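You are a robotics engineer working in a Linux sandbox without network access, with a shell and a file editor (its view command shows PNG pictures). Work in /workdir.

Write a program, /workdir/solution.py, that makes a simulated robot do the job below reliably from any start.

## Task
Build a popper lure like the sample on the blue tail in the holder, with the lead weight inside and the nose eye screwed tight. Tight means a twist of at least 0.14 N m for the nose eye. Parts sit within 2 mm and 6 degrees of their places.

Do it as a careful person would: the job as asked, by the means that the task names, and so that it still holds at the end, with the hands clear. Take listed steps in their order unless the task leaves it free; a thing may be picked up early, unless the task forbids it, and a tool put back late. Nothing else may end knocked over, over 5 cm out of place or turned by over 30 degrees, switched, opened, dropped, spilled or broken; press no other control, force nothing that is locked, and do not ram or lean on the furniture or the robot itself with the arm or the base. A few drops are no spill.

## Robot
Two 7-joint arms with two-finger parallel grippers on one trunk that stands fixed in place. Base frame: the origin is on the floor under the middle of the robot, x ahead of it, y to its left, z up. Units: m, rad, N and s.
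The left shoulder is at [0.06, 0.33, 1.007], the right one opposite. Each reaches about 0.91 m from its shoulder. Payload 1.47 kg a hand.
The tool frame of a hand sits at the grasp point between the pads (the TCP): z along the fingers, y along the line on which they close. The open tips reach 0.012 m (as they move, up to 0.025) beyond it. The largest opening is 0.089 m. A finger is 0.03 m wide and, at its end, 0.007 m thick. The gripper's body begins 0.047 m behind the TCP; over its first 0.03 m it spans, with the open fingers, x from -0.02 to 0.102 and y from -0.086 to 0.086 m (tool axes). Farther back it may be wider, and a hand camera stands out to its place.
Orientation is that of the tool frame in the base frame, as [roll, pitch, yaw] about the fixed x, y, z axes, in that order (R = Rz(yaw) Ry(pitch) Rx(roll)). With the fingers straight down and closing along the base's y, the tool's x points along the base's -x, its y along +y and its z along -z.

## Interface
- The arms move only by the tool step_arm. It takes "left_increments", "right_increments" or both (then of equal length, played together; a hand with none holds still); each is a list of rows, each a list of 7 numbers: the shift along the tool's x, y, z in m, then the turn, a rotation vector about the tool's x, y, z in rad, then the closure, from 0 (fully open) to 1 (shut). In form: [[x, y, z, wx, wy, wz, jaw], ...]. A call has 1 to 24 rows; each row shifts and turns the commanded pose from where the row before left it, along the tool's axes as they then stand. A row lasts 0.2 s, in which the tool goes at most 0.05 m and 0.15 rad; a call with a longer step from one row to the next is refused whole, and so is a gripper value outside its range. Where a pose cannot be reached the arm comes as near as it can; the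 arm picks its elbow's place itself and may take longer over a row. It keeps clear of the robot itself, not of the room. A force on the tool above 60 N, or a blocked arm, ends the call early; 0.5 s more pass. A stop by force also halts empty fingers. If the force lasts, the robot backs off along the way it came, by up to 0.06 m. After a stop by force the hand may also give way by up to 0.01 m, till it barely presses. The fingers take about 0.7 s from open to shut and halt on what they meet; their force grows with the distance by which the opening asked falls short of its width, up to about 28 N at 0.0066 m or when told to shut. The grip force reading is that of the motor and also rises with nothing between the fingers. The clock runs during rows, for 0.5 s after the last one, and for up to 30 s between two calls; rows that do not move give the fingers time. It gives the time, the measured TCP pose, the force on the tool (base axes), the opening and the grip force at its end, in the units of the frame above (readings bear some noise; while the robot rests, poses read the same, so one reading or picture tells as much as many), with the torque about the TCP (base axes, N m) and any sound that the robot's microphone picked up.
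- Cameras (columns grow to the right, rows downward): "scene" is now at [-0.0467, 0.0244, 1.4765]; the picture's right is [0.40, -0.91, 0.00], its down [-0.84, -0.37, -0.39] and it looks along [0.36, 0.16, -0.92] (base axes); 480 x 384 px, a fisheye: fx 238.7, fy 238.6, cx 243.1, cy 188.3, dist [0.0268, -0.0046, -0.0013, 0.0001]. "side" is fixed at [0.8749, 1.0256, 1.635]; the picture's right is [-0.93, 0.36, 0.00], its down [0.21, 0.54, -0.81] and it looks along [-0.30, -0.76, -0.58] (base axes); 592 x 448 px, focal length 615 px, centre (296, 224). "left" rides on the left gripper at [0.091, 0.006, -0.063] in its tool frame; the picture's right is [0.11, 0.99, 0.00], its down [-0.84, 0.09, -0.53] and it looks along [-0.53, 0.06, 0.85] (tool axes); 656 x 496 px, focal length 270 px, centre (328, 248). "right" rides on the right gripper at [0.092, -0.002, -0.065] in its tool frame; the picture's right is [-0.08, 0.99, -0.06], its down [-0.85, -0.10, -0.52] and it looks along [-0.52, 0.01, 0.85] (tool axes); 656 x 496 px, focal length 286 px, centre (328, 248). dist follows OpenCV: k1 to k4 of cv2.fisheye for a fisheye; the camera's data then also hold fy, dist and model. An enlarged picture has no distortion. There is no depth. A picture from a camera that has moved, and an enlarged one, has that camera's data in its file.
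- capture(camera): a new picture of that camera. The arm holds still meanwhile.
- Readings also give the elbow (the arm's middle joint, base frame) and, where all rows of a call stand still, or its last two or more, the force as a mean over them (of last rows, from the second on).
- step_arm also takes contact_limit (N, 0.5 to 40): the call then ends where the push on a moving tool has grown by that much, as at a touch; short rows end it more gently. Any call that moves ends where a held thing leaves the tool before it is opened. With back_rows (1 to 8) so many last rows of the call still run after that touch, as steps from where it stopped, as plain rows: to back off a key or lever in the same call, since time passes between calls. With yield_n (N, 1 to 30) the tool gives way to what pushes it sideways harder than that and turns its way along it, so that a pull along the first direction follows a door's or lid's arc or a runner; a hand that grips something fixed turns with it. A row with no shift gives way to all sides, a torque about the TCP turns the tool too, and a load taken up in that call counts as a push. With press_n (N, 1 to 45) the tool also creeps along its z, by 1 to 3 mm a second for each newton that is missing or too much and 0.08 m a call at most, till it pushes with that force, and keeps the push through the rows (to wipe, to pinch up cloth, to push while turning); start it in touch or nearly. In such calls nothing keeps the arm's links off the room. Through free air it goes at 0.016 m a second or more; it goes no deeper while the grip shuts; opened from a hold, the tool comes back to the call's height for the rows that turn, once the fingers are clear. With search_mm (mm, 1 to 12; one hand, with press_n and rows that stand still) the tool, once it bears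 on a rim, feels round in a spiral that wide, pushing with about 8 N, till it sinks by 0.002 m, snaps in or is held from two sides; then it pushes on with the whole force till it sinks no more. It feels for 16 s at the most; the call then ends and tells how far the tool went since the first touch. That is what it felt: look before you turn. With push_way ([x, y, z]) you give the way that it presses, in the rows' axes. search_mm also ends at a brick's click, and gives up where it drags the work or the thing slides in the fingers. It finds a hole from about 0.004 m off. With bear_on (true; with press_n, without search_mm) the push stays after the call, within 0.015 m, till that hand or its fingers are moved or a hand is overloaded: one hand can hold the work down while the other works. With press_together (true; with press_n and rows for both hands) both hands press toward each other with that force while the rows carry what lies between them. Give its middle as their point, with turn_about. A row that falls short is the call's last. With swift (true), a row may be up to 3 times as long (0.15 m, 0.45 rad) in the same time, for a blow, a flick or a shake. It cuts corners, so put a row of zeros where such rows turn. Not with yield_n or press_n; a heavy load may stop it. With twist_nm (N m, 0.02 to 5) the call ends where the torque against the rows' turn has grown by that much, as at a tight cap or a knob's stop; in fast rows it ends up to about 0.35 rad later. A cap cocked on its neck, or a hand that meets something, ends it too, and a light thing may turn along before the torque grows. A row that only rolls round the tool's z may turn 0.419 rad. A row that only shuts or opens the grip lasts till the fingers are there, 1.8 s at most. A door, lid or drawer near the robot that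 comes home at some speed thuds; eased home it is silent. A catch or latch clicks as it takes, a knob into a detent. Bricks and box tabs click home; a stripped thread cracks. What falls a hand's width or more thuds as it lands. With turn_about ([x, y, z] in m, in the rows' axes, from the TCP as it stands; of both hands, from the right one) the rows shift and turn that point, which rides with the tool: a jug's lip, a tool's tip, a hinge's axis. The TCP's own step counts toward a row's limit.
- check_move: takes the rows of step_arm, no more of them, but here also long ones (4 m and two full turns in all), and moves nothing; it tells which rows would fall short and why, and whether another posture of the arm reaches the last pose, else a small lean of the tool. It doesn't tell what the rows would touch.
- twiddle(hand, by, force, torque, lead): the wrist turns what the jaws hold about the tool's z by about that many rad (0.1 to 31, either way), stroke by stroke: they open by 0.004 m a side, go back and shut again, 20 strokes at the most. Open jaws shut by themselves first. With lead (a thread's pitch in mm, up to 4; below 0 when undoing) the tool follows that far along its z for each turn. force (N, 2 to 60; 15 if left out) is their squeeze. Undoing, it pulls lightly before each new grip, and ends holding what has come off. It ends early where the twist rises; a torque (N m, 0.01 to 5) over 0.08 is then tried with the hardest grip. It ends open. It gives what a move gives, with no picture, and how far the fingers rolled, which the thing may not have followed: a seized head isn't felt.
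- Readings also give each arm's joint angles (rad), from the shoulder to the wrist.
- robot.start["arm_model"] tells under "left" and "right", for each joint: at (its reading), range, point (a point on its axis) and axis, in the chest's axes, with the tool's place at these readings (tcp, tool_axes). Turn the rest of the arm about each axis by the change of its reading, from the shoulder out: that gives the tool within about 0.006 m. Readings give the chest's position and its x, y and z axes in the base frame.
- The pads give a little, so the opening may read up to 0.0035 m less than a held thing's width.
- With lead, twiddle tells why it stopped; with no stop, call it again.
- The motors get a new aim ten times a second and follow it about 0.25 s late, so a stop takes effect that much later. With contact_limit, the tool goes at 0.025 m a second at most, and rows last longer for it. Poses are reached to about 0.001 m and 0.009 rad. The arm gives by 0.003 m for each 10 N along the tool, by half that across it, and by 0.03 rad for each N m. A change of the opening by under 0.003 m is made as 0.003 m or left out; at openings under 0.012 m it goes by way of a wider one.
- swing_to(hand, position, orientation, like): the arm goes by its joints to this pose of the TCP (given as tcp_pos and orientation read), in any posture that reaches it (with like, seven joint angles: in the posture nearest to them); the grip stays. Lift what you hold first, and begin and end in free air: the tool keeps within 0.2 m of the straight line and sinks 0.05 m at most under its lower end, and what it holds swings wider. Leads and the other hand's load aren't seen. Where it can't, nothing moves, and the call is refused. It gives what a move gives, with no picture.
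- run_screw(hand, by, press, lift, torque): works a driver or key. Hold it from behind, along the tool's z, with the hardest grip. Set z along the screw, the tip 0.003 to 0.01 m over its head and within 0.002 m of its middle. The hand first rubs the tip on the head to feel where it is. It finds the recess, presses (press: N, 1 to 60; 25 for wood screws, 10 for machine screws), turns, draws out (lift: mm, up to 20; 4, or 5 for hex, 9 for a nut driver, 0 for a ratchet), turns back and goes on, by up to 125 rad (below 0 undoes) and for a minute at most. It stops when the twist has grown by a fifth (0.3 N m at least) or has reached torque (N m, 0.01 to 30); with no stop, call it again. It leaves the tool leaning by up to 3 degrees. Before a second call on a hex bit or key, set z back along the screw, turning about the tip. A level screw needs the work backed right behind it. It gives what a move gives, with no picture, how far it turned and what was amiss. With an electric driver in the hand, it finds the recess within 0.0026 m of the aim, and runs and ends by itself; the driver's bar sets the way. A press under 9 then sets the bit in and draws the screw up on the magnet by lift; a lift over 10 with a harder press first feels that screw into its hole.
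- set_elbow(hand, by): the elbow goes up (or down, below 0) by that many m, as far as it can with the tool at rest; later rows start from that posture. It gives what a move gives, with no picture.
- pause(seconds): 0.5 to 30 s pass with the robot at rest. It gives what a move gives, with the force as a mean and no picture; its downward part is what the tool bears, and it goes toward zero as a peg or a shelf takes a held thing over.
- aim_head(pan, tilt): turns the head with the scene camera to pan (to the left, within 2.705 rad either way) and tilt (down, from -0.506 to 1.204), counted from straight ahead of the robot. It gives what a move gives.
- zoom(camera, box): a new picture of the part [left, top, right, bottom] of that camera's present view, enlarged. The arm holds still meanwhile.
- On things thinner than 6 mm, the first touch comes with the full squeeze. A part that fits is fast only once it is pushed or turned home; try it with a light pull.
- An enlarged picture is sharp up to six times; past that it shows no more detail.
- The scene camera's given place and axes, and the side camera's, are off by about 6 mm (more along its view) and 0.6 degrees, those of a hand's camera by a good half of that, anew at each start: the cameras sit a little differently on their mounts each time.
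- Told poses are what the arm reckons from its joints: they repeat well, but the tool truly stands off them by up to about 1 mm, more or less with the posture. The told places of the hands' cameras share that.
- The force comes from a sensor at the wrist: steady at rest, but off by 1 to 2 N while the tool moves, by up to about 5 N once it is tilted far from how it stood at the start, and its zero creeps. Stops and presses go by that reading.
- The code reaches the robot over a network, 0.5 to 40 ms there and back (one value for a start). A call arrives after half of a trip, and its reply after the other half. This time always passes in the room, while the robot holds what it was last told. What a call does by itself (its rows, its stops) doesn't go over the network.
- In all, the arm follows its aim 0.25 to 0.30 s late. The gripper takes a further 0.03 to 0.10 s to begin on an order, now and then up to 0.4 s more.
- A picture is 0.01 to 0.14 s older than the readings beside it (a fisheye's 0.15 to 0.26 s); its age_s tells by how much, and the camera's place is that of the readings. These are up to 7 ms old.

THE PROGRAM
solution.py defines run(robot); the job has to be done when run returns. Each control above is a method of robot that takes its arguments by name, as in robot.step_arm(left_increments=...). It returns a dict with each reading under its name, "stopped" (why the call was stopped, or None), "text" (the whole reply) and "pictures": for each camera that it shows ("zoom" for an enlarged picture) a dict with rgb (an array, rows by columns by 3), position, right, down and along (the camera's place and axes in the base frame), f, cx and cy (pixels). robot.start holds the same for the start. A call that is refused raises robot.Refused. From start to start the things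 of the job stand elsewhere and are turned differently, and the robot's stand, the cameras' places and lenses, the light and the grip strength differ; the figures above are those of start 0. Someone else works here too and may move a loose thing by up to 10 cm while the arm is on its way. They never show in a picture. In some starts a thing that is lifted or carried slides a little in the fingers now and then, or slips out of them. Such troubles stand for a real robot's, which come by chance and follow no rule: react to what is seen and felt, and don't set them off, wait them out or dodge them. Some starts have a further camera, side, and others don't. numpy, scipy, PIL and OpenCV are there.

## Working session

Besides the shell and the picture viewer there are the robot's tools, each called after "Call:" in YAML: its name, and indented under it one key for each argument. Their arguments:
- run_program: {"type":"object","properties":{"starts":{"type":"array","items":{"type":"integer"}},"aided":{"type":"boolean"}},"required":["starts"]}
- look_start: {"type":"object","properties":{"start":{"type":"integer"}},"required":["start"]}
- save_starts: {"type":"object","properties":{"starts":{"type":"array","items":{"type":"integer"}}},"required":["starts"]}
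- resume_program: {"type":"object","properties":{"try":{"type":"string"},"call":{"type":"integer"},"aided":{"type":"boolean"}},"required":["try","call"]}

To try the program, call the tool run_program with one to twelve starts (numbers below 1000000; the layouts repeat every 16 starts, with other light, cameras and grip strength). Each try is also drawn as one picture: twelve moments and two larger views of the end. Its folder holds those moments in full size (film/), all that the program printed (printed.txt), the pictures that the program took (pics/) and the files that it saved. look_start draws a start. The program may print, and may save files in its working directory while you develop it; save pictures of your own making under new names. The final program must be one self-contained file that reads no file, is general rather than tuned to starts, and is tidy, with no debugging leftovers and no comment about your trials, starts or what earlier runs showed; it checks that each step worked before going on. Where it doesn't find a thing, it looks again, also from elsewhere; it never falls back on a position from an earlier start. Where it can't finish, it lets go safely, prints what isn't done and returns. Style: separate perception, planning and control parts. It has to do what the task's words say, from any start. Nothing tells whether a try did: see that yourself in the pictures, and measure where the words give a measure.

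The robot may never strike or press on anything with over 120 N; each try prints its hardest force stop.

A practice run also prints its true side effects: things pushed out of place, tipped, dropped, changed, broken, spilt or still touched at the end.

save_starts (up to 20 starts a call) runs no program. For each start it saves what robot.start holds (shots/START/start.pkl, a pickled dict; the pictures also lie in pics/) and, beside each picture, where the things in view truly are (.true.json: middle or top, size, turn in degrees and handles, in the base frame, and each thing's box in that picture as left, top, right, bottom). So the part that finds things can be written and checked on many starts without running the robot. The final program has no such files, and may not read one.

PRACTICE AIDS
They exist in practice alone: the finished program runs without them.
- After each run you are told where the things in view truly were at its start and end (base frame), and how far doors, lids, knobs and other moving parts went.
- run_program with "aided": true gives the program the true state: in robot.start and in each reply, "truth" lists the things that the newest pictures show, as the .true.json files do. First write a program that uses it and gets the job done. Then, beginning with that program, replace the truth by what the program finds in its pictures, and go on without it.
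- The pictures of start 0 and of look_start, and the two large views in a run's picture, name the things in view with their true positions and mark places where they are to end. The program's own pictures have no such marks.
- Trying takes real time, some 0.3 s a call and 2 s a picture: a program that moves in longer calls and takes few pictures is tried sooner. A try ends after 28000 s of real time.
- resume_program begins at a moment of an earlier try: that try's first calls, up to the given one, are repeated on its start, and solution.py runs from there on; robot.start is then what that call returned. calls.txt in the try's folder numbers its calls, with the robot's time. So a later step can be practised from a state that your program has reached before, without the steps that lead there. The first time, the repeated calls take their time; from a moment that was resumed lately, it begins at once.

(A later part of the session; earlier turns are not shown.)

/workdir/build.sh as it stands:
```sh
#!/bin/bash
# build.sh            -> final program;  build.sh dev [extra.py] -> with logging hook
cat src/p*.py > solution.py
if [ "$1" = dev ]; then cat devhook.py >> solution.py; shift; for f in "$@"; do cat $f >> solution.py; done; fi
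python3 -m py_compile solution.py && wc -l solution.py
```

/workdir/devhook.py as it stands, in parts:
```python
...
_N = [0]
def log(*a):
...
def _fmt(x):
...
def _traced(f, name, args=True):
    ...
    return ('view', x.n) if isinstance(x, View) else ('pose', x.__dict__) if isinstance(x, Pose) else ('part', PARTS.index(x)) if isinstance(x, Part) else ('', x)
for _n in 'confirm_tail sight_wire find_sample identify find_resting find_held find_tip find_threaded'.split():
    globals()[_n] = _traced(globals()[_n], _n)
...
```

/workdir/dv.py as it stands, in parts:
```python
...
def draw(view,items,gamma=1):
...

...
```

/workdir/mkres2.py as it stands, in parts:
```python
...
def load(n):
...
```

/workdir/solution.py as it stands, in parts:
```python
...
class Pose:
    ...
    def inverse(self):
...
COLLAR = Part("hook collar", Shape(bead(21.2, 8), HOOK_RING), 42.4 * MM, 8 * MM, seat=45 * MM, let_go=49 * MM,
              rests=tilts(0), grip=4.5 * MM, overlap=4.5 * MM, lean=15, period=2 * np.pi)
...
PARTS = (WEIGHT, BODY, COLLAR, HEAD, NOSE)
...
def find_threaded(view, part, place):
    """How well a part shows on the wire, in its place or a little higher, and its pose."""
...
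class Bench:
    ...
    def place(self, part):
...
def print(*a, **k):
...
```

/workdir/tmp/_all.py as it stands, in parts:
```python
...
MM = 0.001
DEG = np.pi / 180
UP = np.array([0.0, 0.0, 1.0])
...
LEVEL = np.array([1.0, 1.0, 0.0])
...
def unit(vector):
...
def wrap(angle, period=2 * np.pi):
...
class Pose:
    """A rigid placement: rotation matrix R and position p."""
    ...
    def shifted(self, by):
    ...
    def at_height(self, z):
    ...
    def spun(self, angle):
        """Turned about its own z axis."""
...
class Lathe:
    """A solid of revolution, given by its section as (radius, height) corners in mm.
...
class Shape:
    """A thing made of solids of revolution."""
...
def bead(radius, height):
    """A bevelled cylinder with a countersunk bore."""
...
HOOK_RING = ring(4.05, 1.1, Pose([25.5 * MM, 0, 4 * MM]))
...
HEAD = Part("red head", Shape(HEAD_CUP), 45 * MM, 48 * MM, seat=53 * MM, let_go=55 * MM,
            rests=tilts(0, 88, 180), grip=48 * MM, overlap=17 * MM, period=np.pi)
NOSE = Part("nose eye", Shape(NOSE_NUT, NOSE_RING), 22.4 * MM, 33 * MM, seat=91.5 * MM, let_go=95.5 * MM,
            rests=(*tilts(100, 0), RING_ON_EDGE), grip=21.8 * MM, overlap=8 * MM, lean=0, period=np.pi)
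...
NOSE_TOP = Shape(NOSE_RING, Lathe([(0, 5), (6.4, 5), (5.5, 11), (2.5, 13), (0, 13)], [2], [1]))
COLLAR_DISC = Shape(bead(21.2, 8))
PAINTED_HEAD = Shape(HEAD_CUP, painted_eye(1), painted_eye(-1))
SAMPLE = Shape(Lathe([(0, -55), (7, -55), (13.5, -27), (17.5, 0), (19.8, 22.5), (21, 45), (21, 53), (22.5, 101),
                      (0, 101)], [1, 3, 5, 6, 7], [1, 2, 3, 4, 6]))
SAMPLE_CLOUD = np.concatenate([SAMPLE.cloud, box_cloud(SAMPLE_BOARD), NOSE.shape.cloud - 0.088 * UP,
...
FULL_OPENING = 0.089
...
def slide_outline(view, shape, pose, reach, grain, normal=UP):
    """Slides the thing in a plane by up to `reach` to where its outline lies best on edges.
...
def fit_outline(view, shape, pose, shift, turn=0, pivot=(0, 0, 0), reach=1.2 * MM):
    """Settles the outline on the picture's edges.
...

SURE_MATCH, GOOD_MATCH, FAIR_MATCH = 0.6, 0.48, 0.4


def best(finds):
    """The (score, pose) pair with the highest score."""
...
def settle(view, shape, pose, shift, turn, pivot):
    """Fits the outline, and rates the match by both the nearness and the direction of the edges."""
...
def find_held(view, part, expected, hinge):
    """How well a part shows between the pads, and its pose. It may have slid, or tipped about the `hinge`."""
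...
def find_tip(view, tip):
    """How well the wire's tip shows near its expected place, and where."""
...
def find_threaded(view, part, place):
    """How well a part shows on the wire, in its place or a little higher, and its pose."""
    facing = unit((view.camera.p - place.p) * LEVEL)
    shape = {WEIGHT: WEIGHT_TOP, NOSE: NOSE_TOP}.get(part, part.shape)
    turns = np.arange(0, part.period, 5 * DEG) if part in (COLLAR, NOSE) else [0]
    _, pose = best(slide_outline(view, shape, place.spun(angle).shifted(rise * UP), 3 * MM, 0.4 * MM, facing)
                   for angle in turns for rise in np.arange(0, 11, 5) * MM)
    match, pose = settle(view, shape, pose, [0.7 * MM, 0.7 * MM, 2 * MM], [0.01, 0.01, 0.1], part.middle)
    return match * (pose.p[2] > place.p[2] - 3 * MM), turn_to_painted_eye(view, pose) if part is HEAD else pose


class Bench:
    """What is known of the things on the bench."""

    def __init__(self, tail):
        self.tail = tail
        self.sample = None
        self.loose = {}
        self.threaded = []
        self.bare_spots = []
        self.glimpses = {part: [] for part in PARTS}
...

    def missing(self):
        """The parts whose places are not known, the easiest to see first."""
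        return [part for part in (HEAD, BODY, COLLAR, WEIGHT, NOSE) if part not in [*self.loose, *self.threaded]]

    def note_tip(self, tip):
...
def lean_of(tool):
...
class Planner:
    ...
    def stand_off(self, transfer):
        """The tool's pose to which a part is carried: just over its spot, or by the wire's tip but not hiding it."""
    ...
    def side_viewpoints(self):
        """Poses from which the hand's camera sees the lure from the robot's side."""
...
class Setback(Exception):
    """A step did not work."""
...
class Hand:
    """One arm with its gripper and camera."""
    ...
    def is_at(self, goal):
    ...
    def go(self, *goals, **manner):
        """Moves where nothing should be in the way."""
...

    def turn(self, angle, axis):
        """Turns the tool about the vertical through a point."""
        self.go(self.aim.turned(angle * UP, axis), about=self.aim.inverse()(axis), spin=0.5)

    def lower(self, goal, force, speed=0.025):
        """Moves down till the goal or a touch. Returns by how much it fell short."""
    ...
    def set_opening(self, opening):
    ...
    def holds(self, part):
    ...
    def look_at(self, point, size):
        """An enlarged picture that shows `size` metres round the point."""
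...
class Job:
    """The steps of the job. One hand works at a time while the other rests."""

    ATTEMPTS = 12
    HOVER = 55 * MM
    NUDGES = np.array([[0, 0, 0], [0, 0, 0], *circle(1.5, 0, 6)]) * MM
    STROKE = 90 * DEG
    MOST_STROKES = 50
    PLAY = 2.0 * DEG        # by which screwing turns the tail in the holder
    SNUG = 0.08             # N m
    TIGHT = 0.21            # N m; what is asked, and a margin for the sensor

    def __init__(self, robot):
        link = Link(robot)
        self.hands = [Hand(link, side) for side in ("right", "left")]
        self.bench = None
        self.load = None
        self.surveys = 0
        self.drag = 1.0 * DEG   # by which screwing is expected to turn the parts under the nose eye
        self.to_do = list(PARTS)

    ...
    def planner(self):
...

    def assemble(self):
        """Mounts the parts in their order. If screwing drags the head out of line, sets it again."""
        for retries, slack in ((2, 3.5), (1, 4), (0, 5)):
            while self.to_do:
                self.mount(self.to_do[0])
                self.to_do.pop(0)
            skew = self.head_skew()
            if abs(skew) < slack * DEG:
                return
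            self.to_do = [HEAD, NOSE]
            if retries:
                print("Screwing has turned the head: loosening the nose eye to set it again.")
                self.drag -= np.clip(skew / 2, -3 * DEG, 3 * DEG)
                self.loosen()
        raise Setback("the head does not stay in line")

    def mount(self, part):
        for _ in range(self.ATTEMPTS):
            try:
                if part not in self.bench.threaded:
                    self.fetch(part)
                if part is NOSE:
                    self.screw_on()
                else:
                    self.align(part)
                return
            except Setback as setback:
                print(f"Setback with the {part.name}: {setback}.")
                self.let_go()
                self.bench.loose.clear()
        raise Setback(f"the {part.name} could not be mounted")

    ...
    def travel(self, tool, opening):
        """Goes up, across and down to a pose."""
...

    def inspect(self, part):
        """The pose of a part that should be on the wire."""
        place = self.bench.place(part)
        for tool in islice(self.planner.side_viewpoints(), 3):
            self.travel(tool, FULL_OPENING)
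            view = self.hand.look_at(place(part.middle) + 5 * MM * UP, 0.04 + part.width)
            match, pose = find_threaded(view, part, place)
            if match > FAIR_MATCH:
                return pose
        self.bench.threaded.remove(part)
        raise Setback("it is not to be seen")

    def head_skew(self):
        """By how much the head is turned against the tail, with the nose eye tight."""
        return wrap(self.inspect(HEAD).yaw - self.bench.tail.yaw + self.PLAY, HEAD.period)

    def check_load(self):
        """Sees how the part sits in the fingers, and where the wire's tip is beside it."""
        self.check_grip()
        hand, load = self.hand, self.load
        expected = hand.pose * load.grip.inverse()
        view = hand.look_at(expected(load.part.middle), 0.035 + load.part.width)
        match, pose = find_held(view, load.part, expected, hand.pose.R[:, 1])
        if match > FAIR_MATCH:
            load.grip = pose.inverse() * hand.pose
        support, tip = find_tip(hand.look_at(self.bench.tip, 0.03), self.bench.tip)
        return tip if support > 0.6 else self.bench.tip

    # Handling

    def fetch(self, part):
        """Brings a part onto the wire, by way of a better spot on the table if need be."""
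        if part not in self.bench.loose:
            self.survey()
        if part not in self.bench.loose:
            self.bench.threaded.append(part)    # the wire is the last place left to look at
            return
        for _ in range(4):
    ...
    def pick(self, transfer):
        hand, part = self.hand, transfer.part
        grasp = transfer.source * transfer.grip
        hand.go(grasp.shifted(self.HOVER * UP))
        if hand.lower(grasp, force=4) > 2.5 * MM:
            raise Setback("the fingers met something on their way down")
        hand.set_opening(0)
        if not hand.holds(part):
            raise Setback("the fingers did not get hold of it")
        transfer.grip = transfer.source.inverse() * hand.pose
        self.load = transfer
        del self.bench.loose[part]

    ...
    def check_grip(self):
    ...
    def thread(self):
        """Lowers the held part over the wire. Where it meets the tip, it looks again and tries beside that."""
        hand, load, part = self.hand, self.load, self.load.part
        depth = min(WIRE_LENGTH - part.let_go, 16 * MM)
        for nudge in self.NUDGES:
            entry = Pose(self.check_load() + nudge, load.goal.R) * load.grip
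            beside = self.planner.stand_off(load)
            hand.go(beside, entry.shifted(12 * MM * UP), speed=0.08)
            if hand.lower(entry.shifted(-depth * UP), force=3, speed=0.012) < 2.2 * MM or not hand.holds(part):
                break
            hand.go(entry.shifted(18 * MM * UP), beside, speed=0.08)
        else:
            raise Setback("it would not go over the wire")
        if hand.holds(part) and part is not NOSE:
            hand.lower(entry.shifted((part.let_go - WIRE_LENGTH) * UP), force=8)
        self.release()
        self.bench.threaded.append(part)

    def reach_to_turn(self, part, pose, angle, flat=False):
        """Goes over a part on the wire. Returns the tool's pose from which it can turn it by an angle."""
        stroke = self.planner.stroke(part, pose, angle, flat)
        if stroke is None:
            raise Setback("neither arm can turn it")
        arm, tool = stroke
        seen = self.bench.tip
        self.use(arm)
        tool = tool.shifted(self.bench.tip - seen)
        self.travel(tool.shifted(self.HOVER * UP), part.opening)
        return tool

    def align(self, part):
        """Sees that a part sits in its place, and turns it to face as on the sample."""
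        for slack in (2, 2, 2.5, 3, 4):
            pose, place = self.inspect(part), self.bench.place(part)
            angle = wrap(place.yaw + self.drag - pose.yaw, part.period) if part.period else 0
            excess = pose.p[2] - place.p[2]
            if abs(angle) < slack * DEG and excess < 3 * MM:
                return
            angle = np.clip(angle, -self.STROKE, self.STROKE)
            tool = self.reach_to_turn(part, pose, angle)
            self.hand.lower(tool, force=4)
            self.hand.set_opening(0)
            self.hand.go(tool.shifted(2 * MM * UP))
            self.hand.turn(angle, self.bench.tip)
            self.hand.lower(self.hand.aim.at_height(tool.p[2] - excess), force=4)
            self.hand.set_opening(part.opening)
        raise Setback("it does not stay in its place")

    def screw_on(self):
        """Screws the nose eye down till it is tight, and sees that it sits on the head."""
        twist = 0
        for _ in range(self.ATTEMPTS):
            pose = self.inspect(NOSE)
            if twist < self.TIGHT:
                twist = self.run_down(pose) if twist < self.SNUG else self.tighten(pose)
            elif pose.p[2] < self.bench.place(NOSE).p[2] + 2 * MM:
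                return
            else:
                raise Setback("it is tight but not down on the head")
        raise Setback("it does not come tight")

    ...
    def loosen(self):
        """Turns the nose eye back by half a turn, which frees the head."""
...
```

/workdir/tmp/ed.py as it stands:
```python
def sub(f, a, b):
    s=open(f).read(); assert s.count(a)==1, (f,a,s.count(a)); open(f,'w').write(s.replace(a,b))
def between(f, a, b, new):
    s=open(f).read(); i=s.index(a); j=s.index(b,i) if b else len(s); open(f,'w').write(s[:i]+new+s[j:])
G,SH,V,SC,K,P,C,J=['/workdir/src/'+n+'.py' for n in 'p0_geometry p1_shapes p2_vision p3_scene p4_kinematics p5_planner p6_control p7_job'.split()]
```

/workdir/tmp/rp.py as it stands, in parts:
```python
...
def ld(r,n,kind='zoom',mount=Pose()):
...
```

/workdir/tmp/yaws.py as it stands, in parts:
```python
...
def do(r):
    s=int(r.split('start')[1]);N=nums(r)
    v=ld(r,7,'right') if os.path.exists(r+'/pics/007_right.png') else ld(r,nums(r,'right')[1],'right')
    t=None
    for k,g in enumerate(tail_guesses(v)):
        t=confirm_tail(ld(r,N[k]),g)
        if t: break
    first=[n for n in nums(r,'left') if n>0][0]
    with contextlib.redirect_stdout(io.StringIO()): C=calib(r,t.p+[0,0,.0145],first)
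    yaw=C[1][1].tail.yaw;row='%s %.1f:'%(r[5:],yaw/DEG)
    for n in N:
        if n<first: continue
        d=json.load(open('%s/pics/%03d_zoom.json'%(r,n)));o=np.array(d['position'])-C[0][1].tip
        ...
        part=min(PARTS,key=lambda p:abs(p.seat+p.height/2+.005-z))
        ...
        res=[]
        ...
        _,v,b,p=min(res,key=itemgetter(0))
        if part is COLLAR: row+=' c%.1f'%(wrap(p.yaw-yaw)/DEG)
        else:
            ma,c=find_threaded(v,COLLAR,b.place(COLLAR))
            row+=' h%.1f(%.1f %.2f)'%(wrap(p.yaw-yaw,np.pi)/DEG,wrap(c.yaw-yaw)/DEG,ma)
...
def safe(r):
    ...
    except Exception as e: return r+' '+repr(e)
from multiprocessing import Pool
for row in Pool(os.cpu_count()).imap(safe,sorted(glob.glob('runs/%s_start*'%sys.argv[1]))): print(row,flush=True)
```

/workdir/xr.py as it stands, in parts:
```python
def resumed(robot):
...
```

```bash
cd /workdir && cp tmp/final_v6.py solution.py && export PYTHONPATH=$PYTHONPATH:.:tmp OMP_NUM_THREADS=1 && python3 - <<'E'
s=open('tmp/yaws.py').read()
s=s.replace("if part is COLLAR: row+=","DATA.append((r,n,(v.told.inverse()*v.camera).__dict__,b.tail.__dict__,PARTS.index(part),p.yaw,' n' in row))\n        if part is COLLAR: row+=")
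s=s.replace("ma,c=find_threaded(v,COLLAR,b.place(COLLAR))","ma,c=0,p")
s=s[:s.index('from multi')]+"DATA=[]\nfor r in sorted(glob.glob('runs/%s_start*'%sys.argv[1])): safe(r)\npickle.dump(DATA,open('tmp/side.pkl','wb'));print(len(DATA))\n"
open('tmp/yaws2.py','w').write(s)
E
timeout 575 python3 tmp/yaws2.py '04[36]'
```

```text
153
```

```bash
cd /workdir && export PYTHONPATH=$PYTHONPATH:.:tmp OMP_NUM_THREADS=1 && cat > tmp/ce.py <<'E'
from rp import *
D=pickle.load(open('tmp/side.pkl','rb'))
OCC=Lathe([(0,-20),(20,-20),(21,0),(21.2,1),(21.2,7),(21,8),(22.5,56),(0,56)],[])
RINGONLY=Shape(HOOK_RING,OCC)
RIM=Shape(HOOK_RING,Lathe([(0,1),(21.2,1),(21.2,7),(21,8),(22.5,56),(0,56)],[1,2],[1]))
def est(v,place):
    ma,pose=find_threaded(v,COLLAR,place)
    p0=Pose(pose.p)
    sc,p=best(slide_outline(v,RINGONLY,p0.spun(pose.yaw+a),0,0.3*MM) for a in np.arange(-8,9,1)*DEG)
    su,p=fit_outline(v,RINGONLY,p,0.2*MM,0.05*UP,reach=.6*MM)
    facing = unit((v.camera.p - place.p) * LEVEL)
    _, q = best(slide_outline(v, RIM, place.spun(angle).shifted(rise * UP), 3 * MM, 0.4 * MM, facing) for angle in np.arange(0,360,5)*DEG for rise in np.arange(0, 11, 5) * MM)
    m2, q = settle(v, RIM, q, [0.7 * MM, 0.7 * MM, 2 * MM], [0.01, 0.01, 0.1], COLLAR.middle)
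    return ma,pose,sc,p,m2,q
if __name__=='__main__':
  last=None;ims=[]
  for i,(r,n,m,t,k,yaw,after) in enumerate(D):
    if k==2 and D[i+1][4]==2: continue
    if r!=last: print('\n'+r[-3:],end=': ');last=r
    v=ld(r,n,mount=Pose(**m));place=Bench(Pose(**t)).place(COLLAR)
    ma,pose,sc,p,m2,q=est(v,place)
    f=lambda p:wrap(p.yaw-place.yaw)/DEG
    print('%s[%.0f %.0f %.0f z%.1f %.1f]'%('c' if k==2 else 'H' if after else 'h',f(pose),f(p),f(q),(pose.p-place.p)[2]*1e3,(q.p-place.p)[2]*1e3),end=' ')
    if after and r[-3:] in('236','244','258','259','252','253') and (i+1==len(D) or D[i+1][0]!=r): ims.append(cv2.resize(draw(v,[(COLLAR.shape,pose)])[200:,130:560],None,fx=1.1,fy=1.1))
  cv2.imwrite('tmp/o.png',np.vstack([np.hstack(ims[:3]),np.hstack(ims[3:6])])[...,::-1])
E
timeout 570 python3 tmp/ce.py
```

```text
236: c[1 -0 65 z0.1 0.3] h[4 3 80 z-0.5 0.4] h[5 3 40 z-0.8 0.3] H[1 1 60 z-1.0 0.0] 
237: c[1 2 1 z0.2 -0.2] h[2 2 90 z-0.6 -0.4] h[1 2 1 z-0.4 -0.2] h[2 2 55 z-0.5 -0.0] 
238: c[-0 1 -0 z0.6 0.2] h[0 1 45 z0.2 0.5] h[1 1 90 z-0.2 0.2] H[-1 0 65 z-0.4 0.3] 
239: c[1 3 2 z0.6 0.1] h[5 6 90 z-0.9 0.1] h[4 6 70 z-0.5 0.5] H[-4 -2 60 z0.1 0.2] 
240: c[1 2 65 z0.6 0.2] h[2 2 80 z-0.1 0.1] h[1 2 70 z0.0 0.3] H[2 3 60 z-0.3 0.5] 
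241: c[-0 -1 100 z0.5 0.2] h[0 0 60 z-0.1 -0.0] h[0 0 65 z-0.1 0.1] H[-3 -3 75 z-1.2 -0.5] 
242: c[2 2 1 z0.1 -0.3] h[4 4 90 z-1.1 -0.4] h[2 2 85 z-0.5 -0.6] h[2 2 65 z-0.5 -0.5] H[-1 0 100 z-0.0 0.3] 
243: c[1 2 1 z-0.2 -0.6] h[1 2 45 z-0.3 -0.0] h[3 4 85 z-0.8 -0.0] h[1 1 85 z-0.4 -0.3] H[-2 -1 70 z-1.0 -0.6] H[3 4 65 z-0.9 -0.5] H[3 3 50 z-0.7 -0.4] H[-2 -1 70 z-1.0 -0.6] 
244: c[-0 0 75 z-1.2 -1.4] h[0 2 70 z-0.7 -0.5] h[55 47 40 z-1.3 -0.7] h[55 47 30 z-1.1 -0.9] h[5 7 10 z10.4 8.7] h[4 5 21 z11.1 5.6] H[59 51 35 z-1.2 -0.7] 
245: c[-0 1 -0 z0.0 -0.4] h[-0 -0 60 z-0.4 0.3] h[2 2 65 z0.0 0.9] H[-4 -3 70 z0.0 0.4] 
246: c[0 1 65 z0.1 0.0] h[1 1 75 z-0.4 0.2] h[1 2 65 z-0.5 -0.4] H[0 -2 85 z-0.3 -0.3] 
247: c[1 2 1 z-0.7 -1.2] h[1 1 95 z-0.9 -0.4] h[1 1 1 z-1.1 -1.0] H[-0 1 45 z-0.9 -0.1] 
248: c[1 2 75 z-0.1 -0.3] h[1 1 85 z-0.4 -0.1] h[1 1 1 z-0.2 -0.2] h[1 2 1 z-0.4 -0.3] H[1 2 90 z-0.9 -0.1] 
249: c[2 -0 90 z0.2 -0.1] h[2 2 95 z-0.2 -0.1] h[2 1 90 z-0.2 0.0] H[1 3 65 z-0.9 0.3] 
250: c[0 0 60 z-0.6 -0.6] h[0 1 95 z-0.7 -0.3] h[0 1 65 z-0.8 -0.8] h[0 0 80 z-1.0 -0.9] 
251: c[1 2 1 z0.7 0.3] h[1 2 85 z-0.2 0.2] h[1 1 80 z-0.3 -0.1] H[2 3 80 z-0.6 -0.2] H[6 6 50 z0.4 0.3] H[6 6 55 z-0.2 0.8] H[2 3 95 z-0.5 -0.3] 
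252: c[-2 -1 90 z0.6 0.4] h[-1 1 45 z-0.6 0.4] h[-1 -0 90 z0.2 0.6] H[-4 -4 50 z-0.1 0.0] 
253: c[1 2 85 z0.7 0.4] h[2 2 146 z-0.1 0.2] h[2 2 55 z0.2 0.4] H[8 10 80 z-0.1 -0.3] H[14 15 105 z-0.5 -0.3] H[5 8 110 z-0.5 -0.2] H[6 7 65 z0.1 -0.2] 
254: c[-0 1 0 z0.4 -0.1] h[0 1 -0 z-0.6 -0.3] h[0 0 -0 z-0.4 -0.2] H[-3 -2 105 z-0.5 -0.0] 
255: c[1 2 1 z0.5 0.0] h[5 6 60 z-1.1 0.2] h[1 1 40 z0.7 1.0] H[3 3 1 z-1.1 -0.5] H[7 9 90 z-0.7 -0.2] H[-0 1 80 z-0.1 0.1] H[2 2 90 z-1.0 -0.0] 
256: c[1 2 70 z0.6 0.2] h[1 1 85 z0.4 0.5] h[1 1 85 z0.7 0.7] H[1 1 55 z-0.1 0.5] 
257: c[-0 1 -0 z0.2 -0.2] h[0 2 80 z-0.4 -0.1] h[0 0 65 z-0.5 -0.1] H[1 1 90 z-0.2 0.4] 
258: c[0 1 55 z-0.2 -0.4] h[1 3 80 z-0.1 0.1] h[1 1 65 z-0.3 -0.3] h[1 1 85 z-0.3 -0.2] H[-6 -3 90 z-0.7 -0.3] 
259: c[0 1 0 z0.7 0.4] h[0 1 -0 z0.1 0.3] h[0 1 -0 z0.4 0.6] H[-4 -4 -4 z-0.3 -0.2] 
```

View /workdir/tmp/o.png

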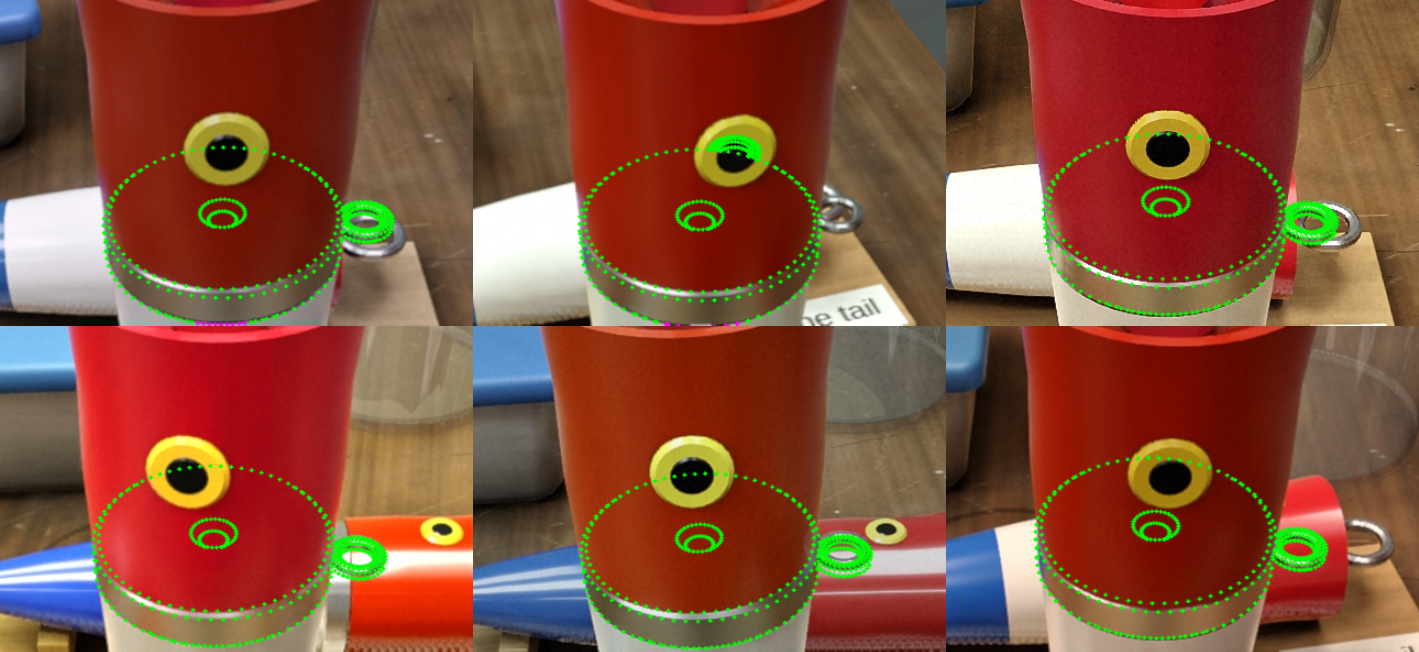

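```bash
cd /workdir && export PYTHONPATH=$PYTHONPATH:.:tmp OMP_NUM_THREADS=1 && cat > tmp/ce.py <<'E'
from rp import *
D=pickle.load(open('tmp/side.pkl','rb'))
COV=Shape(Lathe([(0,-9),(20.5,-9),(21,0),(20.2,0),(21.2,1),(21.2,7),(20.2,8),(21,8),(21.5,33),(22.5,56),(0,56)],[2,4,5,7],[4,7]),HOOK_RING)
def est(v,place,sh=COV):
    facing = unit((v.camera.p - place.p) * LEVEL)
    _, q = best(slide_outline(v, sh, place.spun(angle), 3 * MM, 0.3 * MM, facing) for angle in np.arange(-20,21,2)*DEG)
    return settle(v, sh, q, [0.7 * MM, 0.7 * MM, 2 * MM], [0.01, 0.01, 0.1], COLLAR.middle)
if __name__=='__main__':
  last=None;ims=[]
  for i,(r,n,m,t,k,yaw,after) in enumerate(D):
    if k==2 and D[i+1][4]==2: continue
    if r!=last: print('\n'+r[-3:],end=': ');last=r
    v=ld(r,n,mount=Pose(**m));place=Bench(Pose(**t)).place(COLLAR)
    f=lambda p:wrap(p.yaw-place.yaw)/DEG
    if k==2: print('c%.1f'%(wrap(yaw-place.yaw)/DEG),end=' ');continue
    ma,q=est(v,place)
    print('%s[%.1f %.2f z%.1f%s]'%('H' if after else 'h',f(q),ma,(q.p-place.p)[2]*1e3,' head%.1f'%(wrap(yaw-place.yaw,np.pi)/DEG) if after else ''),end=' ')
    if after and r[-3:] in('236','244','258','259','252','253') and (i+1==len(D) or D[i+1][0]!=r): ims.append(cv2.resize(draw(v,[(COV,q)])[200:,130:560],None,fx=1.1,fy=1.1))
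  cv2.imwrite('tmp/o.png',np.vstack([np.hstack(ims[:3]),np.hstack(ims[3:6])])[...,::-1])
E
timeout 570 python3 tmp/ce.py
```

```text
236: c0.7 h[1.2 0.59 z0.1] h[1.0 0.58 z-0.0] H[-1.5 0.70 z-0.3 head-3.0] 
237: c1.1 h[1.2 0.76 z-0.3] h[0.8 0.69 z-0.1] h[-0.3 0.75 z-0.2] 
238: c-0.2 h[-0.1 0.72 z0.1] h[0.1 0.74 z0.1] H[-3.8 0.70 z0.6 head-1.5] 
239: c0.6 h[2.8 0.68 z-0.0] h[2.1 0.73 z0.4] H[-3.3 0.71 z-0.2 head-2.7] 
240: c1.3 h[1.1 0.69 z0.2] h[1.5 0.66 z-0.0] H[-1.2 0.75 z0.5 head-2.2] 
241: c-0.3 h[-0.4 0.57 z-0.0] h[0.1 0.66 z0.1] H[-3.1 0.74 z-1.0 head-2.5] 
242: c1.6 h[2.0 0.70 z-0.5] h[1.2 0.68 z-0.5] h[1.2 0.68 z-0.3] H[-2.6 0.75 z0.6 head-2.5] 
243: c1.0 h[1.4 0.73 z-0.4] h[2.0 0.72 z-0.2] h[0.9 0.76 z-0.3] H[-2.6 0.77 z-0.5 head-5.8] H[2.4 0.75 z-0.6 head-0.7] H[2.2 0.70 z-0.5 head3.3] H[-3.5 0.73 z-0.5 head-1.6] 
244: c-0.3 h[-1.0 0.57 z-0.6] h[0.1 0.68 z-0.8] h[-0.0 0.67 z-0.9] h[10.0 0.06 z2.9] h[10.0 0.07 z2.8] H[-3.7 0.67 z-0.8 head-1.8] 
245: c-0.4 h[0.1 0.65 z-0.2] h[0.4 0.62 z0.2] H[-4.0 0.75 z0.1 head-2.4] 
246: c0.0 h[0.0 0.73 z0.3] h[0.5 0.66 z-0.3] H[-2.6 0.62 z-0.2 head-0.7] 
247: c0.8 h[-0.0 0.61 z-0.8] h[0.4 0.69 z-0.8] H[-1.9 0.74 z-0.6 head-1.9] 
248: c0.7 h[0.8 0.77 z-0.4] h[0.6 0.77 z-0.2] h[0.8 0.73 z-0.3] H[-1.5 0.76 z-0.4 head-1.3] 
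249: c1.6 h[0.0 0.63 z0.5] h[0.2 0.65 z0.6] H[-1.2 0.74 z-0.0 head-1.0] 
250: c0.3 h[0.7 0.63 z-0.7] h[0.6 0.71 z-0.7] h[-0.1 0.72 z-0.9] 
251: c0.8 h[0.4 0.67 z0.1] h[0.7 0.66 z-0.2] H[1.1 0.71 z-0.5 head-13.7] H[5.7 0.76 z0.5 head-9.5] H[4.6 0.72 z0.4 head3.5] H[-0.2 0.68 z0.2 head0.4] 
252: c-1.8 h[-1.5 0.72 z0.3] h[-2.3 0.72 z0.5] H[-4.4 0.74 z0.1 head-2.8] 
253: c1.0 h[1.1 0.68 z0.1] h[1.4 0.61 z0.1] H[7.9 0.69 z0.1 head7.4] H[12.8 0.69 z0.0 head11.7] H[6.6 0.68 z0.1 head-0.3] H[6.5 0.69 z0.0 head-0.5] 
254: c-0.2 h[-1.0 0.72 z-0.2] h[-0.6 0.73 z0.0] H[-4.7 0.75 z0.2 head-1.9] 
255: c0.9 h[2.1 0.65 z-0.1] h[2.2 0.66 z0.4] H[0.5 0.74 z-0.5 head1.7] H[5.1 0.73 z-0.2 head6.5] H[-0.1 0.73 z-0.1 head-0.6] H[-0.2 0.73 z-0.5 head-1.3] 
256: c1.0 h[0.0 0.65 z0.8] h[0.4 0.66 z0.8] H[-0.6 0.76 z0.6 head-0.9] 
257: c-0.3 h[-0.2 0.68 z-0.3] h[-0.5 0.72 z-0.3] H[-0.8 0.74 z0.5 head-1.5] 
258: c0.5 h[0.1 0.64 z-0.0] h[-0.6 0.64 z-0.2] h[-0.6 0.65 z-0.2] H[-3.7 0.67 z-0.3 head-1.5] 
259: c0.1 h[-0.6 0.68 z0.3] h[-0.8 0.68 z0.8] H[-4.0 0.69 z-0.1 head0.3] 
```

```bash
cd /workdir && export PYTHONPATH=$PYTHONPATH:.:tmp OMP_NUM_THREADS=1 && python3 - <<'E'
from ed import *
sub(SH,'''COLLAR_DISC = Shape(bead(21.2, 8))
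''','''COLLAR_DISC = Shape(bead(21.2, 8))
COVERED_COLLAR = Shape(Lathe([(0, -9), (20.5, -9), (21, 0), (20.2, 0), (21.2, 1), (21.2, 7), (20.2, 8), (21, 8),
                              (21.5, 33), (22.5, 56), (0, 56)], [2, 4, 5, 7], [4, 7]), HOOK_RING)
''')
sub(SC,'''class Bench:
''','''def find_covered_collar(view, place):
    """How well the collar shows between the body and the head, and its pose."""
    facing = unit((view.camera.p - place.p) * LEVEL)
    _, pose = best(slide_outline(view, COVERED_COLLAR, place.spun(angle), 3 * MM, 0.3 * MM, facing)
                   for angle in np.arange(-20, 21, 2) * DEG)
    return settle(view, COVERED_COLLAR, pose, *ON_WIRE, COLLAR.middle)


class Bench:
''')
sub(SC,'''settle(view, shape, pose, [0.7 * MM, 0.7 * MM, 2 * MM], [0.01, 0.01, 0.1], part.middle)''','''settle(view, shape, pose, *ON_WIRE, part.middle)''')
sub(SC,'''SURE_MATCH, GOOD_MATCH, FAIR_MATCH = 0.6, 0.48, 0.4
''','''SURE_MATCH, GOOD_MATCH, FAIR_MATCH = 0.6, 0.48, 0.4
ON_WIRE = [0.7 * MM, 0.7 * MM, 2 * MM], [0.01, 0.01, 0.1]     # how far a part can shift and turn there
''')
sub(SC,'''    def missing(self):
''','''    def is_covered(self, part):
        """Whether it is the collar, with the head on top of it."""
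        return part is COLLAR and HEAD in self.threaded

    def missing(self):
''')
sub(C,'''    def turn(self, angle, axis):
''','''    def true_up(self):
        """Makes good what the measured place has drifted from the aim."""
        goal = self.aim
        for _ in range(3):
            if np.linalg.norm(self.pose.p - goal.p) > MM:
                self.aim = Pose(self.pose.p, self.aim.R)
                self.go(goal, speed=0.025)

    def turn(self, angle, axis):
''')
sub(J,'''    SNUG = 0.08 ''','''    DRAG = 1.0 * DEG        # by which it turns the other parts against the tail
    SNUG = 0.08 ''')
sub(J,'''        self.drag = 1.0 * DEG   # by which screwing is expected to turn the parts under the nose eye
''','''        self.leads = dict.fromkeys(PARTS, self.DRAG)    # by which each part is set ahead of the holder's heading
''')
between(J,'''    def assemble(self):''','''    def mount(self''','''    def assemble(self):
        """Mounts the parts in their order. Those that screwing drags out of line are set again."""
        for retries, slack in ((2, 3.5), (1, 4), (0, 5)):
            while self.to_do:
                self.mount(self.to_do[0])
                self.to_do.pop(0)
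            collar, head = self.skew(COLLAR), self.skew(HEAD)
            if max(abs(collar), abs(head)) < slack * DEG:
                return
            # Under a loose nose eye the head turns with the collar, and the tail with either as far as its play goes.
            skews = {COLLAR: collar, HEAD: head - collar} if abs(collar) > 3 * DEG else {HEAD: head}
            self.leads = {part: -np.sign(skew) * self.PLAY for part, skew in skews.items() if abs(skew) > 2 * DEG}
            self.to_do = [*self.leads, NOSE]
            if retries:
                print("Screwing has turned a part: loosening the nose eye to set it again.")
                self.loosen()
        raise Setback("the parts do not stay in line")

''')
between(J,'''    def inspect(self''','''    # Handling''','''    def inspect(self, part):
        """The pose of a part that should be on the wire."""
        place, covered = self.bench.place(part), self.bench.is_covered(part)
        for tool in islice(self.planner.side_viewpoints(), 3):
            if not self.hand.is_at(tool):
                self.travel(tool, FULL_OPENING)
            view = self.hand.look_at(place(part.middle) + 5 * MM * UP, 0.04 + part.width)
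            match, pose = find_covered_collar(view, place) if covered else find_threaded(view, part, place)
            if match > FAIR_MATCH:
                return pose
        self.bench.threaded.remove(part)
        raise Setback("it is not to be seen")

    def skew(self, part):
        """By how much a part is turned against the tail, with the nose eye tight."""
        return wrap(self.inspect(part).yaw - self.bench.tail.yaw + self.PLAY, part.period)

    def sight_load(self):
        """Sees how the part sits in the fingers. Returns its pose."""
        hand, load = self.hand, self.load
        expected = hand.pose * load.grip.inverse()
        view = hand.look_at(expected(load.part.middle), 0.035 + load.part.width)
        match, pose = find_held(view, load.part, expected, hand.pose.R[:, 1])
        if match > FAIR_MATCH:
            load.grip = pose.inverse() * hand.pose
        return hand.pose * load.grip.inverse()

    def sight_tip(self):
        support, tip = find_tip(self.hand.look_at(self.bench.tip, 0.03), self.bench.tip)
        return tip if support > 0.6 else self.bench.tip

    def has_entered(self, tip, depth):
        """Whether the held part has gone this far over the wire. The nose eye, which goes least far, is looked at."""
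        pose = self.sight_load() if self.load.part is NOSE else self.hand.pose * self.load.grip.inverse()
        return np.linalg.norm((pose.p - tip) * LEVEL) < 3 * MM and pose.p[2] < tip[2] - depth + 2.2 * MM

''')
sub(J,'''        hand.go(grasp.shifted(self.HOVER * UP))
''','''        hand.go(grasp.shifted(self.HOVER * UP))
        hand.true_up()
''')
sub(J,'''            entry = Pose(self.check_load() + nudge, load.goal.R) * load.grip
            beside = self.planner.stand_off(load)
            hand.go(beside, entry.shifted(12 * MM * UP), speed=0.08)
            if hand.lower(entry.shifted(-depth * UP), force=3, speed=0.012) < 2.2 * MM or not hand.holds(part):
                break
''','''            self.check_grip()
            self.sight_load()
            tip = self.sight_tip()
            entry, beside = Pose(tip + nudge, load.goal.R) * load.grip, self.planner.stand_off(load)
            hand.go(beside, entry.shifted(12 * MM * UP), speed=0.08)
            hand.true_up()
            hand.lower(entry.shifted(-depth * UP), force=3, speed=0.012)
            if not hand.holds(part) or self.has_entered(tip, depth):
                break
''')
sub(J,'''        self.travel(tool.shifted(self.HOVER * UP), part.opening)
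        return tool
''','''        self.travel(tool.shifted(self.HOVER * UP), part.opening)
        self.hand.true_up()
        return tool
''')
between(J,'''    def align(self''','''    def screw_on(''','''    def align(self, part):
        """Sees that a part sits in its place, and turns it to face as on the sample."""
        for slack in (2, 2, 2.5, 3, 4):
            pose, place = self.inspect(part), self.bench.place(part)
            angle = wrap(place.yaw + self.leads[part] - pose.yaw, part.period) if part.period else 0
            if abs(angle) < slack * DEG and pose.p[2] < place.p[2] + 3 * MM:
                return
            if self.bench.is_covered(part):     # pressed down, the head takes the collar along
                self.turn_part(HEAD, self.bench.place(HEAD), angle, lift=-2 * MM)
            else:
                self.turn_part(part, pose, np.clip(angle, -self.STROKE, self.STROKE), lift=2 * MM)
        raise Setback("it does not stay in its place")

    def turn_part(self, part, pose, angle, lift):
        """Turns a part on the wire, and sets it down in its place."""
        excess = pose.p[2] - self.bench.place(part).p[2]
        tool = self.reach_to_turn(part, pose, angle)
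        hand = self.hand
        hand.lower(tool, force=4)
        hand.set_opening(0)
        hand.go(tool.shifted(lift * UP))
        hand.turn(angle, self.bench.tip)
        hand.lower(hand.aim.at_height(tool.p[2] - excess), force=4)
        hand.set_opening(part.opening)

''')
E
./build.sh && python3 tmp/lint.py; cat mock.py | head -70
```

```text
1742 solution.py
longest 119 trailing 0
['print("Screwing has turned a part: loosening the nose eye to set it again.")', 'print(f"Setback with the {part.name}: {setback}.")', 'print(f"Stopped: {trouble}.")', 'print("Not mounted:", ", ".join(part.name for part in job.to_do))', 'print("The lure is built and its nose eye is tight.")']
from t1 import *
import t1,dv
G=dv.__dict__
class Fake:
    class Refused(Exception):pass
    def __init__(s,n):
        s.start=pickle.load(open(f'shots/{n}/start.pkl','rb'));s.r=dict(s.start);s.b,_=world(n);s.P=dict(s.b.loose);s.held=None;s.t=0;s.n=0;s.turn=0
        s.pose={h:Pose(s.r[h+'_tcp_pos'],Rotation.from_euler('xyz',s.r[h+'_orientation']).as_matrix()) for h in('left','right')}
        s.K={h:Kinematics(s.start['arm_model'][h],Pose(s.r['chest position'],np.array(s.r['chest axes']).T)) for h in s.pose};s.out=(0,0);s.near=(9,0)
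    def body(s,h):
        tool,pts,ax=s.K[h].forward(np.array(s.r[h+'_joint angles']))
        c=np.r_[np.linspace(pts[3],pts[4],6),np.linspace(pts[4],tool([0,0,-.247]),2),np.linspace(tool([0,0,-.247]),tool([0,0,-.07]),4),tool([[0,.04,-.03],[0,-.04,-.03],[.07,0,-.08]])]
        return c,pts[3,1]-.11*abs(ax[3,1])
    def joints(s,h,j):
        assert j is not None,'IK'
        s.r[h+'_joint angles']=j;(a,y),(b,_)=s.body('right'),s.body('left')
        if s.n>3:s.out=min(s.out,(round(float(y),3),s.n));s.near=min(s.near,(round(float(np.linalg.norm(a[:,None]-b,axis=2).min()-.12),3),s.n,h))
    def reply(s,**k):
        s.n+=1
        for h,p in s.pose.items(): s.r[h+'_tcp_pos']=p.p;s.r[h+'_orientation']=Rotation.from_matrix(p.R).as_euler('xyz');s.r[h+'_ft_torque']=[0,0,max(0,s.turn/DEG-2200)*.004*bool(s.held)]
        return {**s.r,'stopped':None,'text':'',**k}
    def set(s,h,p):
        s.pose[h]=p
        if s.held:
            q=p*s.held[1]
            if s.held[0] is NOSE and stands(q) and q.p[2]<s.b.tip[2]: s.turn-=wrap(q.yaw-s.P[NOSE].yaw);q=q.at_height(s.b.tip[2]-.0045-min(s.turn/6.28*.0007,.004))
            s.P[s.held[0]]=q
    def swing_to(s,hand,position,orientation,like): s.t+=3;[s.joints(hand,j) for j in np.linspace(s.r[hand+'_joint angles'],like,8)];s.set(hand,Pose(position,Rotation.from_euler('xyz',orientation).as_matrix()));return s.reply()
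    def pause(s,seconds):s.t+=seconds;return s.reply()
    def step_arm(s,**k):
        h='left' if 'left_increments' in k else 'right';rows=k[h+'_increments'];assert 0<len(rows)<=24;s.t+=.5;f=3 if k.get('swift') else 1
        for r in rows:
            assert np.linalg.norm(r[:3])<=.05*f and np.linalg.norm(r[3:6])<=.15*f,r
            s.t+=.2;s.set(h,s.pose[h]*Pose(r[:3],rotation(r[3:6])));w=.089*(1-r[6]);s.joints(h,s.K[h].follow(s.pose[h],s.r[h+'_joint angles']))
            if r[6]==1 and not s.held:
                p=min(s.P,key=lambda p:np.linalg.norm(s.P[p](p.grip*UP)-s.pose[h]([0,0,.016])));s.held=p,s.pose[h].inverse()*s.P[p];s.t+=1
            if r[6]<1 and s.held:
                p=s.held[0];s.held=None;s.t+=1
                if np.linalg.norm((s.P[p].p-s.b.tip)[:2])<.005 and p is not NOSE:s.P[p]=s.P[p].at_height(s.b.place(p).p[2])
            s.r[h+'_gripper_width']=s.held[0].width if s.held else w
            if 'twist_nm' in k and s.turn/DEG>2240:return s.reply(stopped='twist')
        return s.reply()
    def capture(s,camera):return s.reply(pictures=s.start['pictures'])
    def zoom(s,camera,box):return s.reply(pictures={'zoom':s.start['pictures'][camera]})
for n in map(int,sys.argv[1:] or ST):
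    F=Fake(n)
    G.update(tail_guesses=lambda v:[F.b.tail],confirm_tail=lambda v,g:Pose(g.p),sight_wire=lambda *a:1,solve_mount=lambda *a:(Pose(),F.b.tip),holder_yaw=lambda s:F.b.tail.yaw,find_sample=lambda *a:F.b.sample,
      part_guesses=lambda v,p,*a:[F.P[p]],find_tip=lambda v,t:(1,t),**{k:(lambda v,p,*a:(1,F.P[p])) for k in('identify','find_resting','find_held','find_threaded')})
    t=time.time();run(F);print(n,F.n,'calls %.0f s; cpu %.0f'%(F.t,time.time()-t),F.out,F.near,[round(float(wrap(F.P[p].yaw-F.b.tail.yaw)/DEG),1) for p in(COLLAR,HEAD)])
```

```bash
cd /workdir && export PYTHONPATH=$PYTHONPATH:.:tmp OMP_NUM_THREADS=1 && python3 - <<'E'
from ed import *
sub(J,'''* LEVEL) < 3 * MM and pose.p[2] < tip[2]''','''* LEVEL) < 5 * MM and pose.p[2] < tip[2]''')
sub(J,'''            collar, head = self.skew(COLLAR), self.skew(HEAD)
            if max(abs(collar), abs(head)) < slack * DEG:
                return
''','''            self.to_do = [COLLAR, HEAD]
            collar, head = map(self.skew, self.to_do)
            if max(abs(collar), abs(head)) < slack * DEG:
                self.to_do = []
                return
''')
sub(J,'''print("Not mounted:"''','''print("Not seen in place:"''')
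sub('mock.py',"find_tip=lambda v,t:(1,t),","find_tip=lambda v,t:(1,t),find_covered_collar=lambda *a:(1,F.P[COLLAR]),")
E
python3 mock.py 0 13 && python3 mkres2.py runs/046_start253 .733 .02 .892 92 && cat > x15.py <<'E'
def _run(robot):
    job = resumed(robot)
    job.hands.sort(key=lambda h: -lean_of(h.pose)); job.bench.note_tip(job.hand.wire_tip)
    job.to_do = []
    job.assemble(); print('done', {p.name: round(a / DEG, 1) for p, a in job.leads.items()})
E
sed -i "s/find_tip find_threaded'/find_tip find_threaded find_covered_collar'/" devhook.py && cat >> devhook.py <<'E'
_true_up = Hand.true_up
def _tu(self):
    a = self.pose.p - self.aim.p; _true_up(self); log('# TRUE', _N[0], _fmt(a), _fmt(self.pose.p - self.aim.p))
Hand.true_up = _tu
Job.has_entered = _traced(Job.has_entered, 'has_entered')
E
./build.sh dev xr.py x15.py
```

```text
The lure is built and its nose eye is tight.
0 431 calls 673 s; cpu 10 (-0.44, 40) (0.123, 15, 'right') [1.0, 1.0]
The lure is built and its nose eye is tight.
13 431 calls 712 s; cpu 10 (-0.44, 40) (0.126, 63, 'left') [1.0, 1.0]
[15, 23, 30, 38, 45] 5 [ 4.19  2.19 -0.58] [732.63  19.19 976.79] -96.53836858826115
[58, 66, 73, 80, 87] 5 [1.08 0.39 0.76] [732.53  19.99 976.94] -95.47229924578295
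1850 solution.py
```

Call:
resume_program:
  try: "046_start253"
  call: 591

```text
start 253: the program ran to its end; ended at 1624 s after 492 calls; force stops 0; side effects: none; picture: runs/050_start253/film.png
truly, at the start (base frame, m): lead weight middle [0.687, -0.042, 0.814], turned -144.0 degrees; white lure body middle [0.626, -0.002, 0.827], turned 104.0 degrees; silver hook collar middle [0.717, 0.19, 0.808], turned -22.0 degrees; red lure head middle [0.649, 0.121, 0.828], turned -30.0 degrees; nose eye middle [0.689, -0.116, 0.809], turned -3.0 degrees
truly, at the end (base frame, m): white lure body middle [0.733, 0.019, 0.9], turned 102.0 degrees; silver hook collar middle [0.732, 0.015, 0.926], turned -96.0 degrees; red lure head middle [0.733, 0.019, 0.954], turned -98.0 degrees; nose eye middle [0.733, 0.02, 0.985], turned -119.0 degrees; blue lure tail middle [0.733, 0.02, 0.892], turned -99.0 degrees; lure sample middle [0.821, 0.01, 0.829], turned -86.0 degrees; tackle drawer middle [0.757, 0.139, 0.685], slid to 0.0307 (shut 0.0, open 0.32); blue tub lid middle [0.964, 0.13, 0.861], turned -83.0 degrees; white rinse tub middle [0.964, 0.13, 0.834], turned -83.0 degrees; measuring jug middle [0.998, -0.04, 0.877], turned 153.0 degrees
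truly, parts that move: tackle drawer slides from 0 (shut) to 320 (open) mm: 30.7 at the start, 30.7 to 30.7 on the way, 30.7 at the end
Screwing has turned a part: loosening the nose eye to set it again.
Setback with the hook collar: it does not stay in its place.
Setback with the hook collar: it does not stay in its place.
Screwing has turned a part: loosening the nose eye to set it again.
done {'hook collar': np.float64(-2.0), 'red head': np.float64(2.0)}
```

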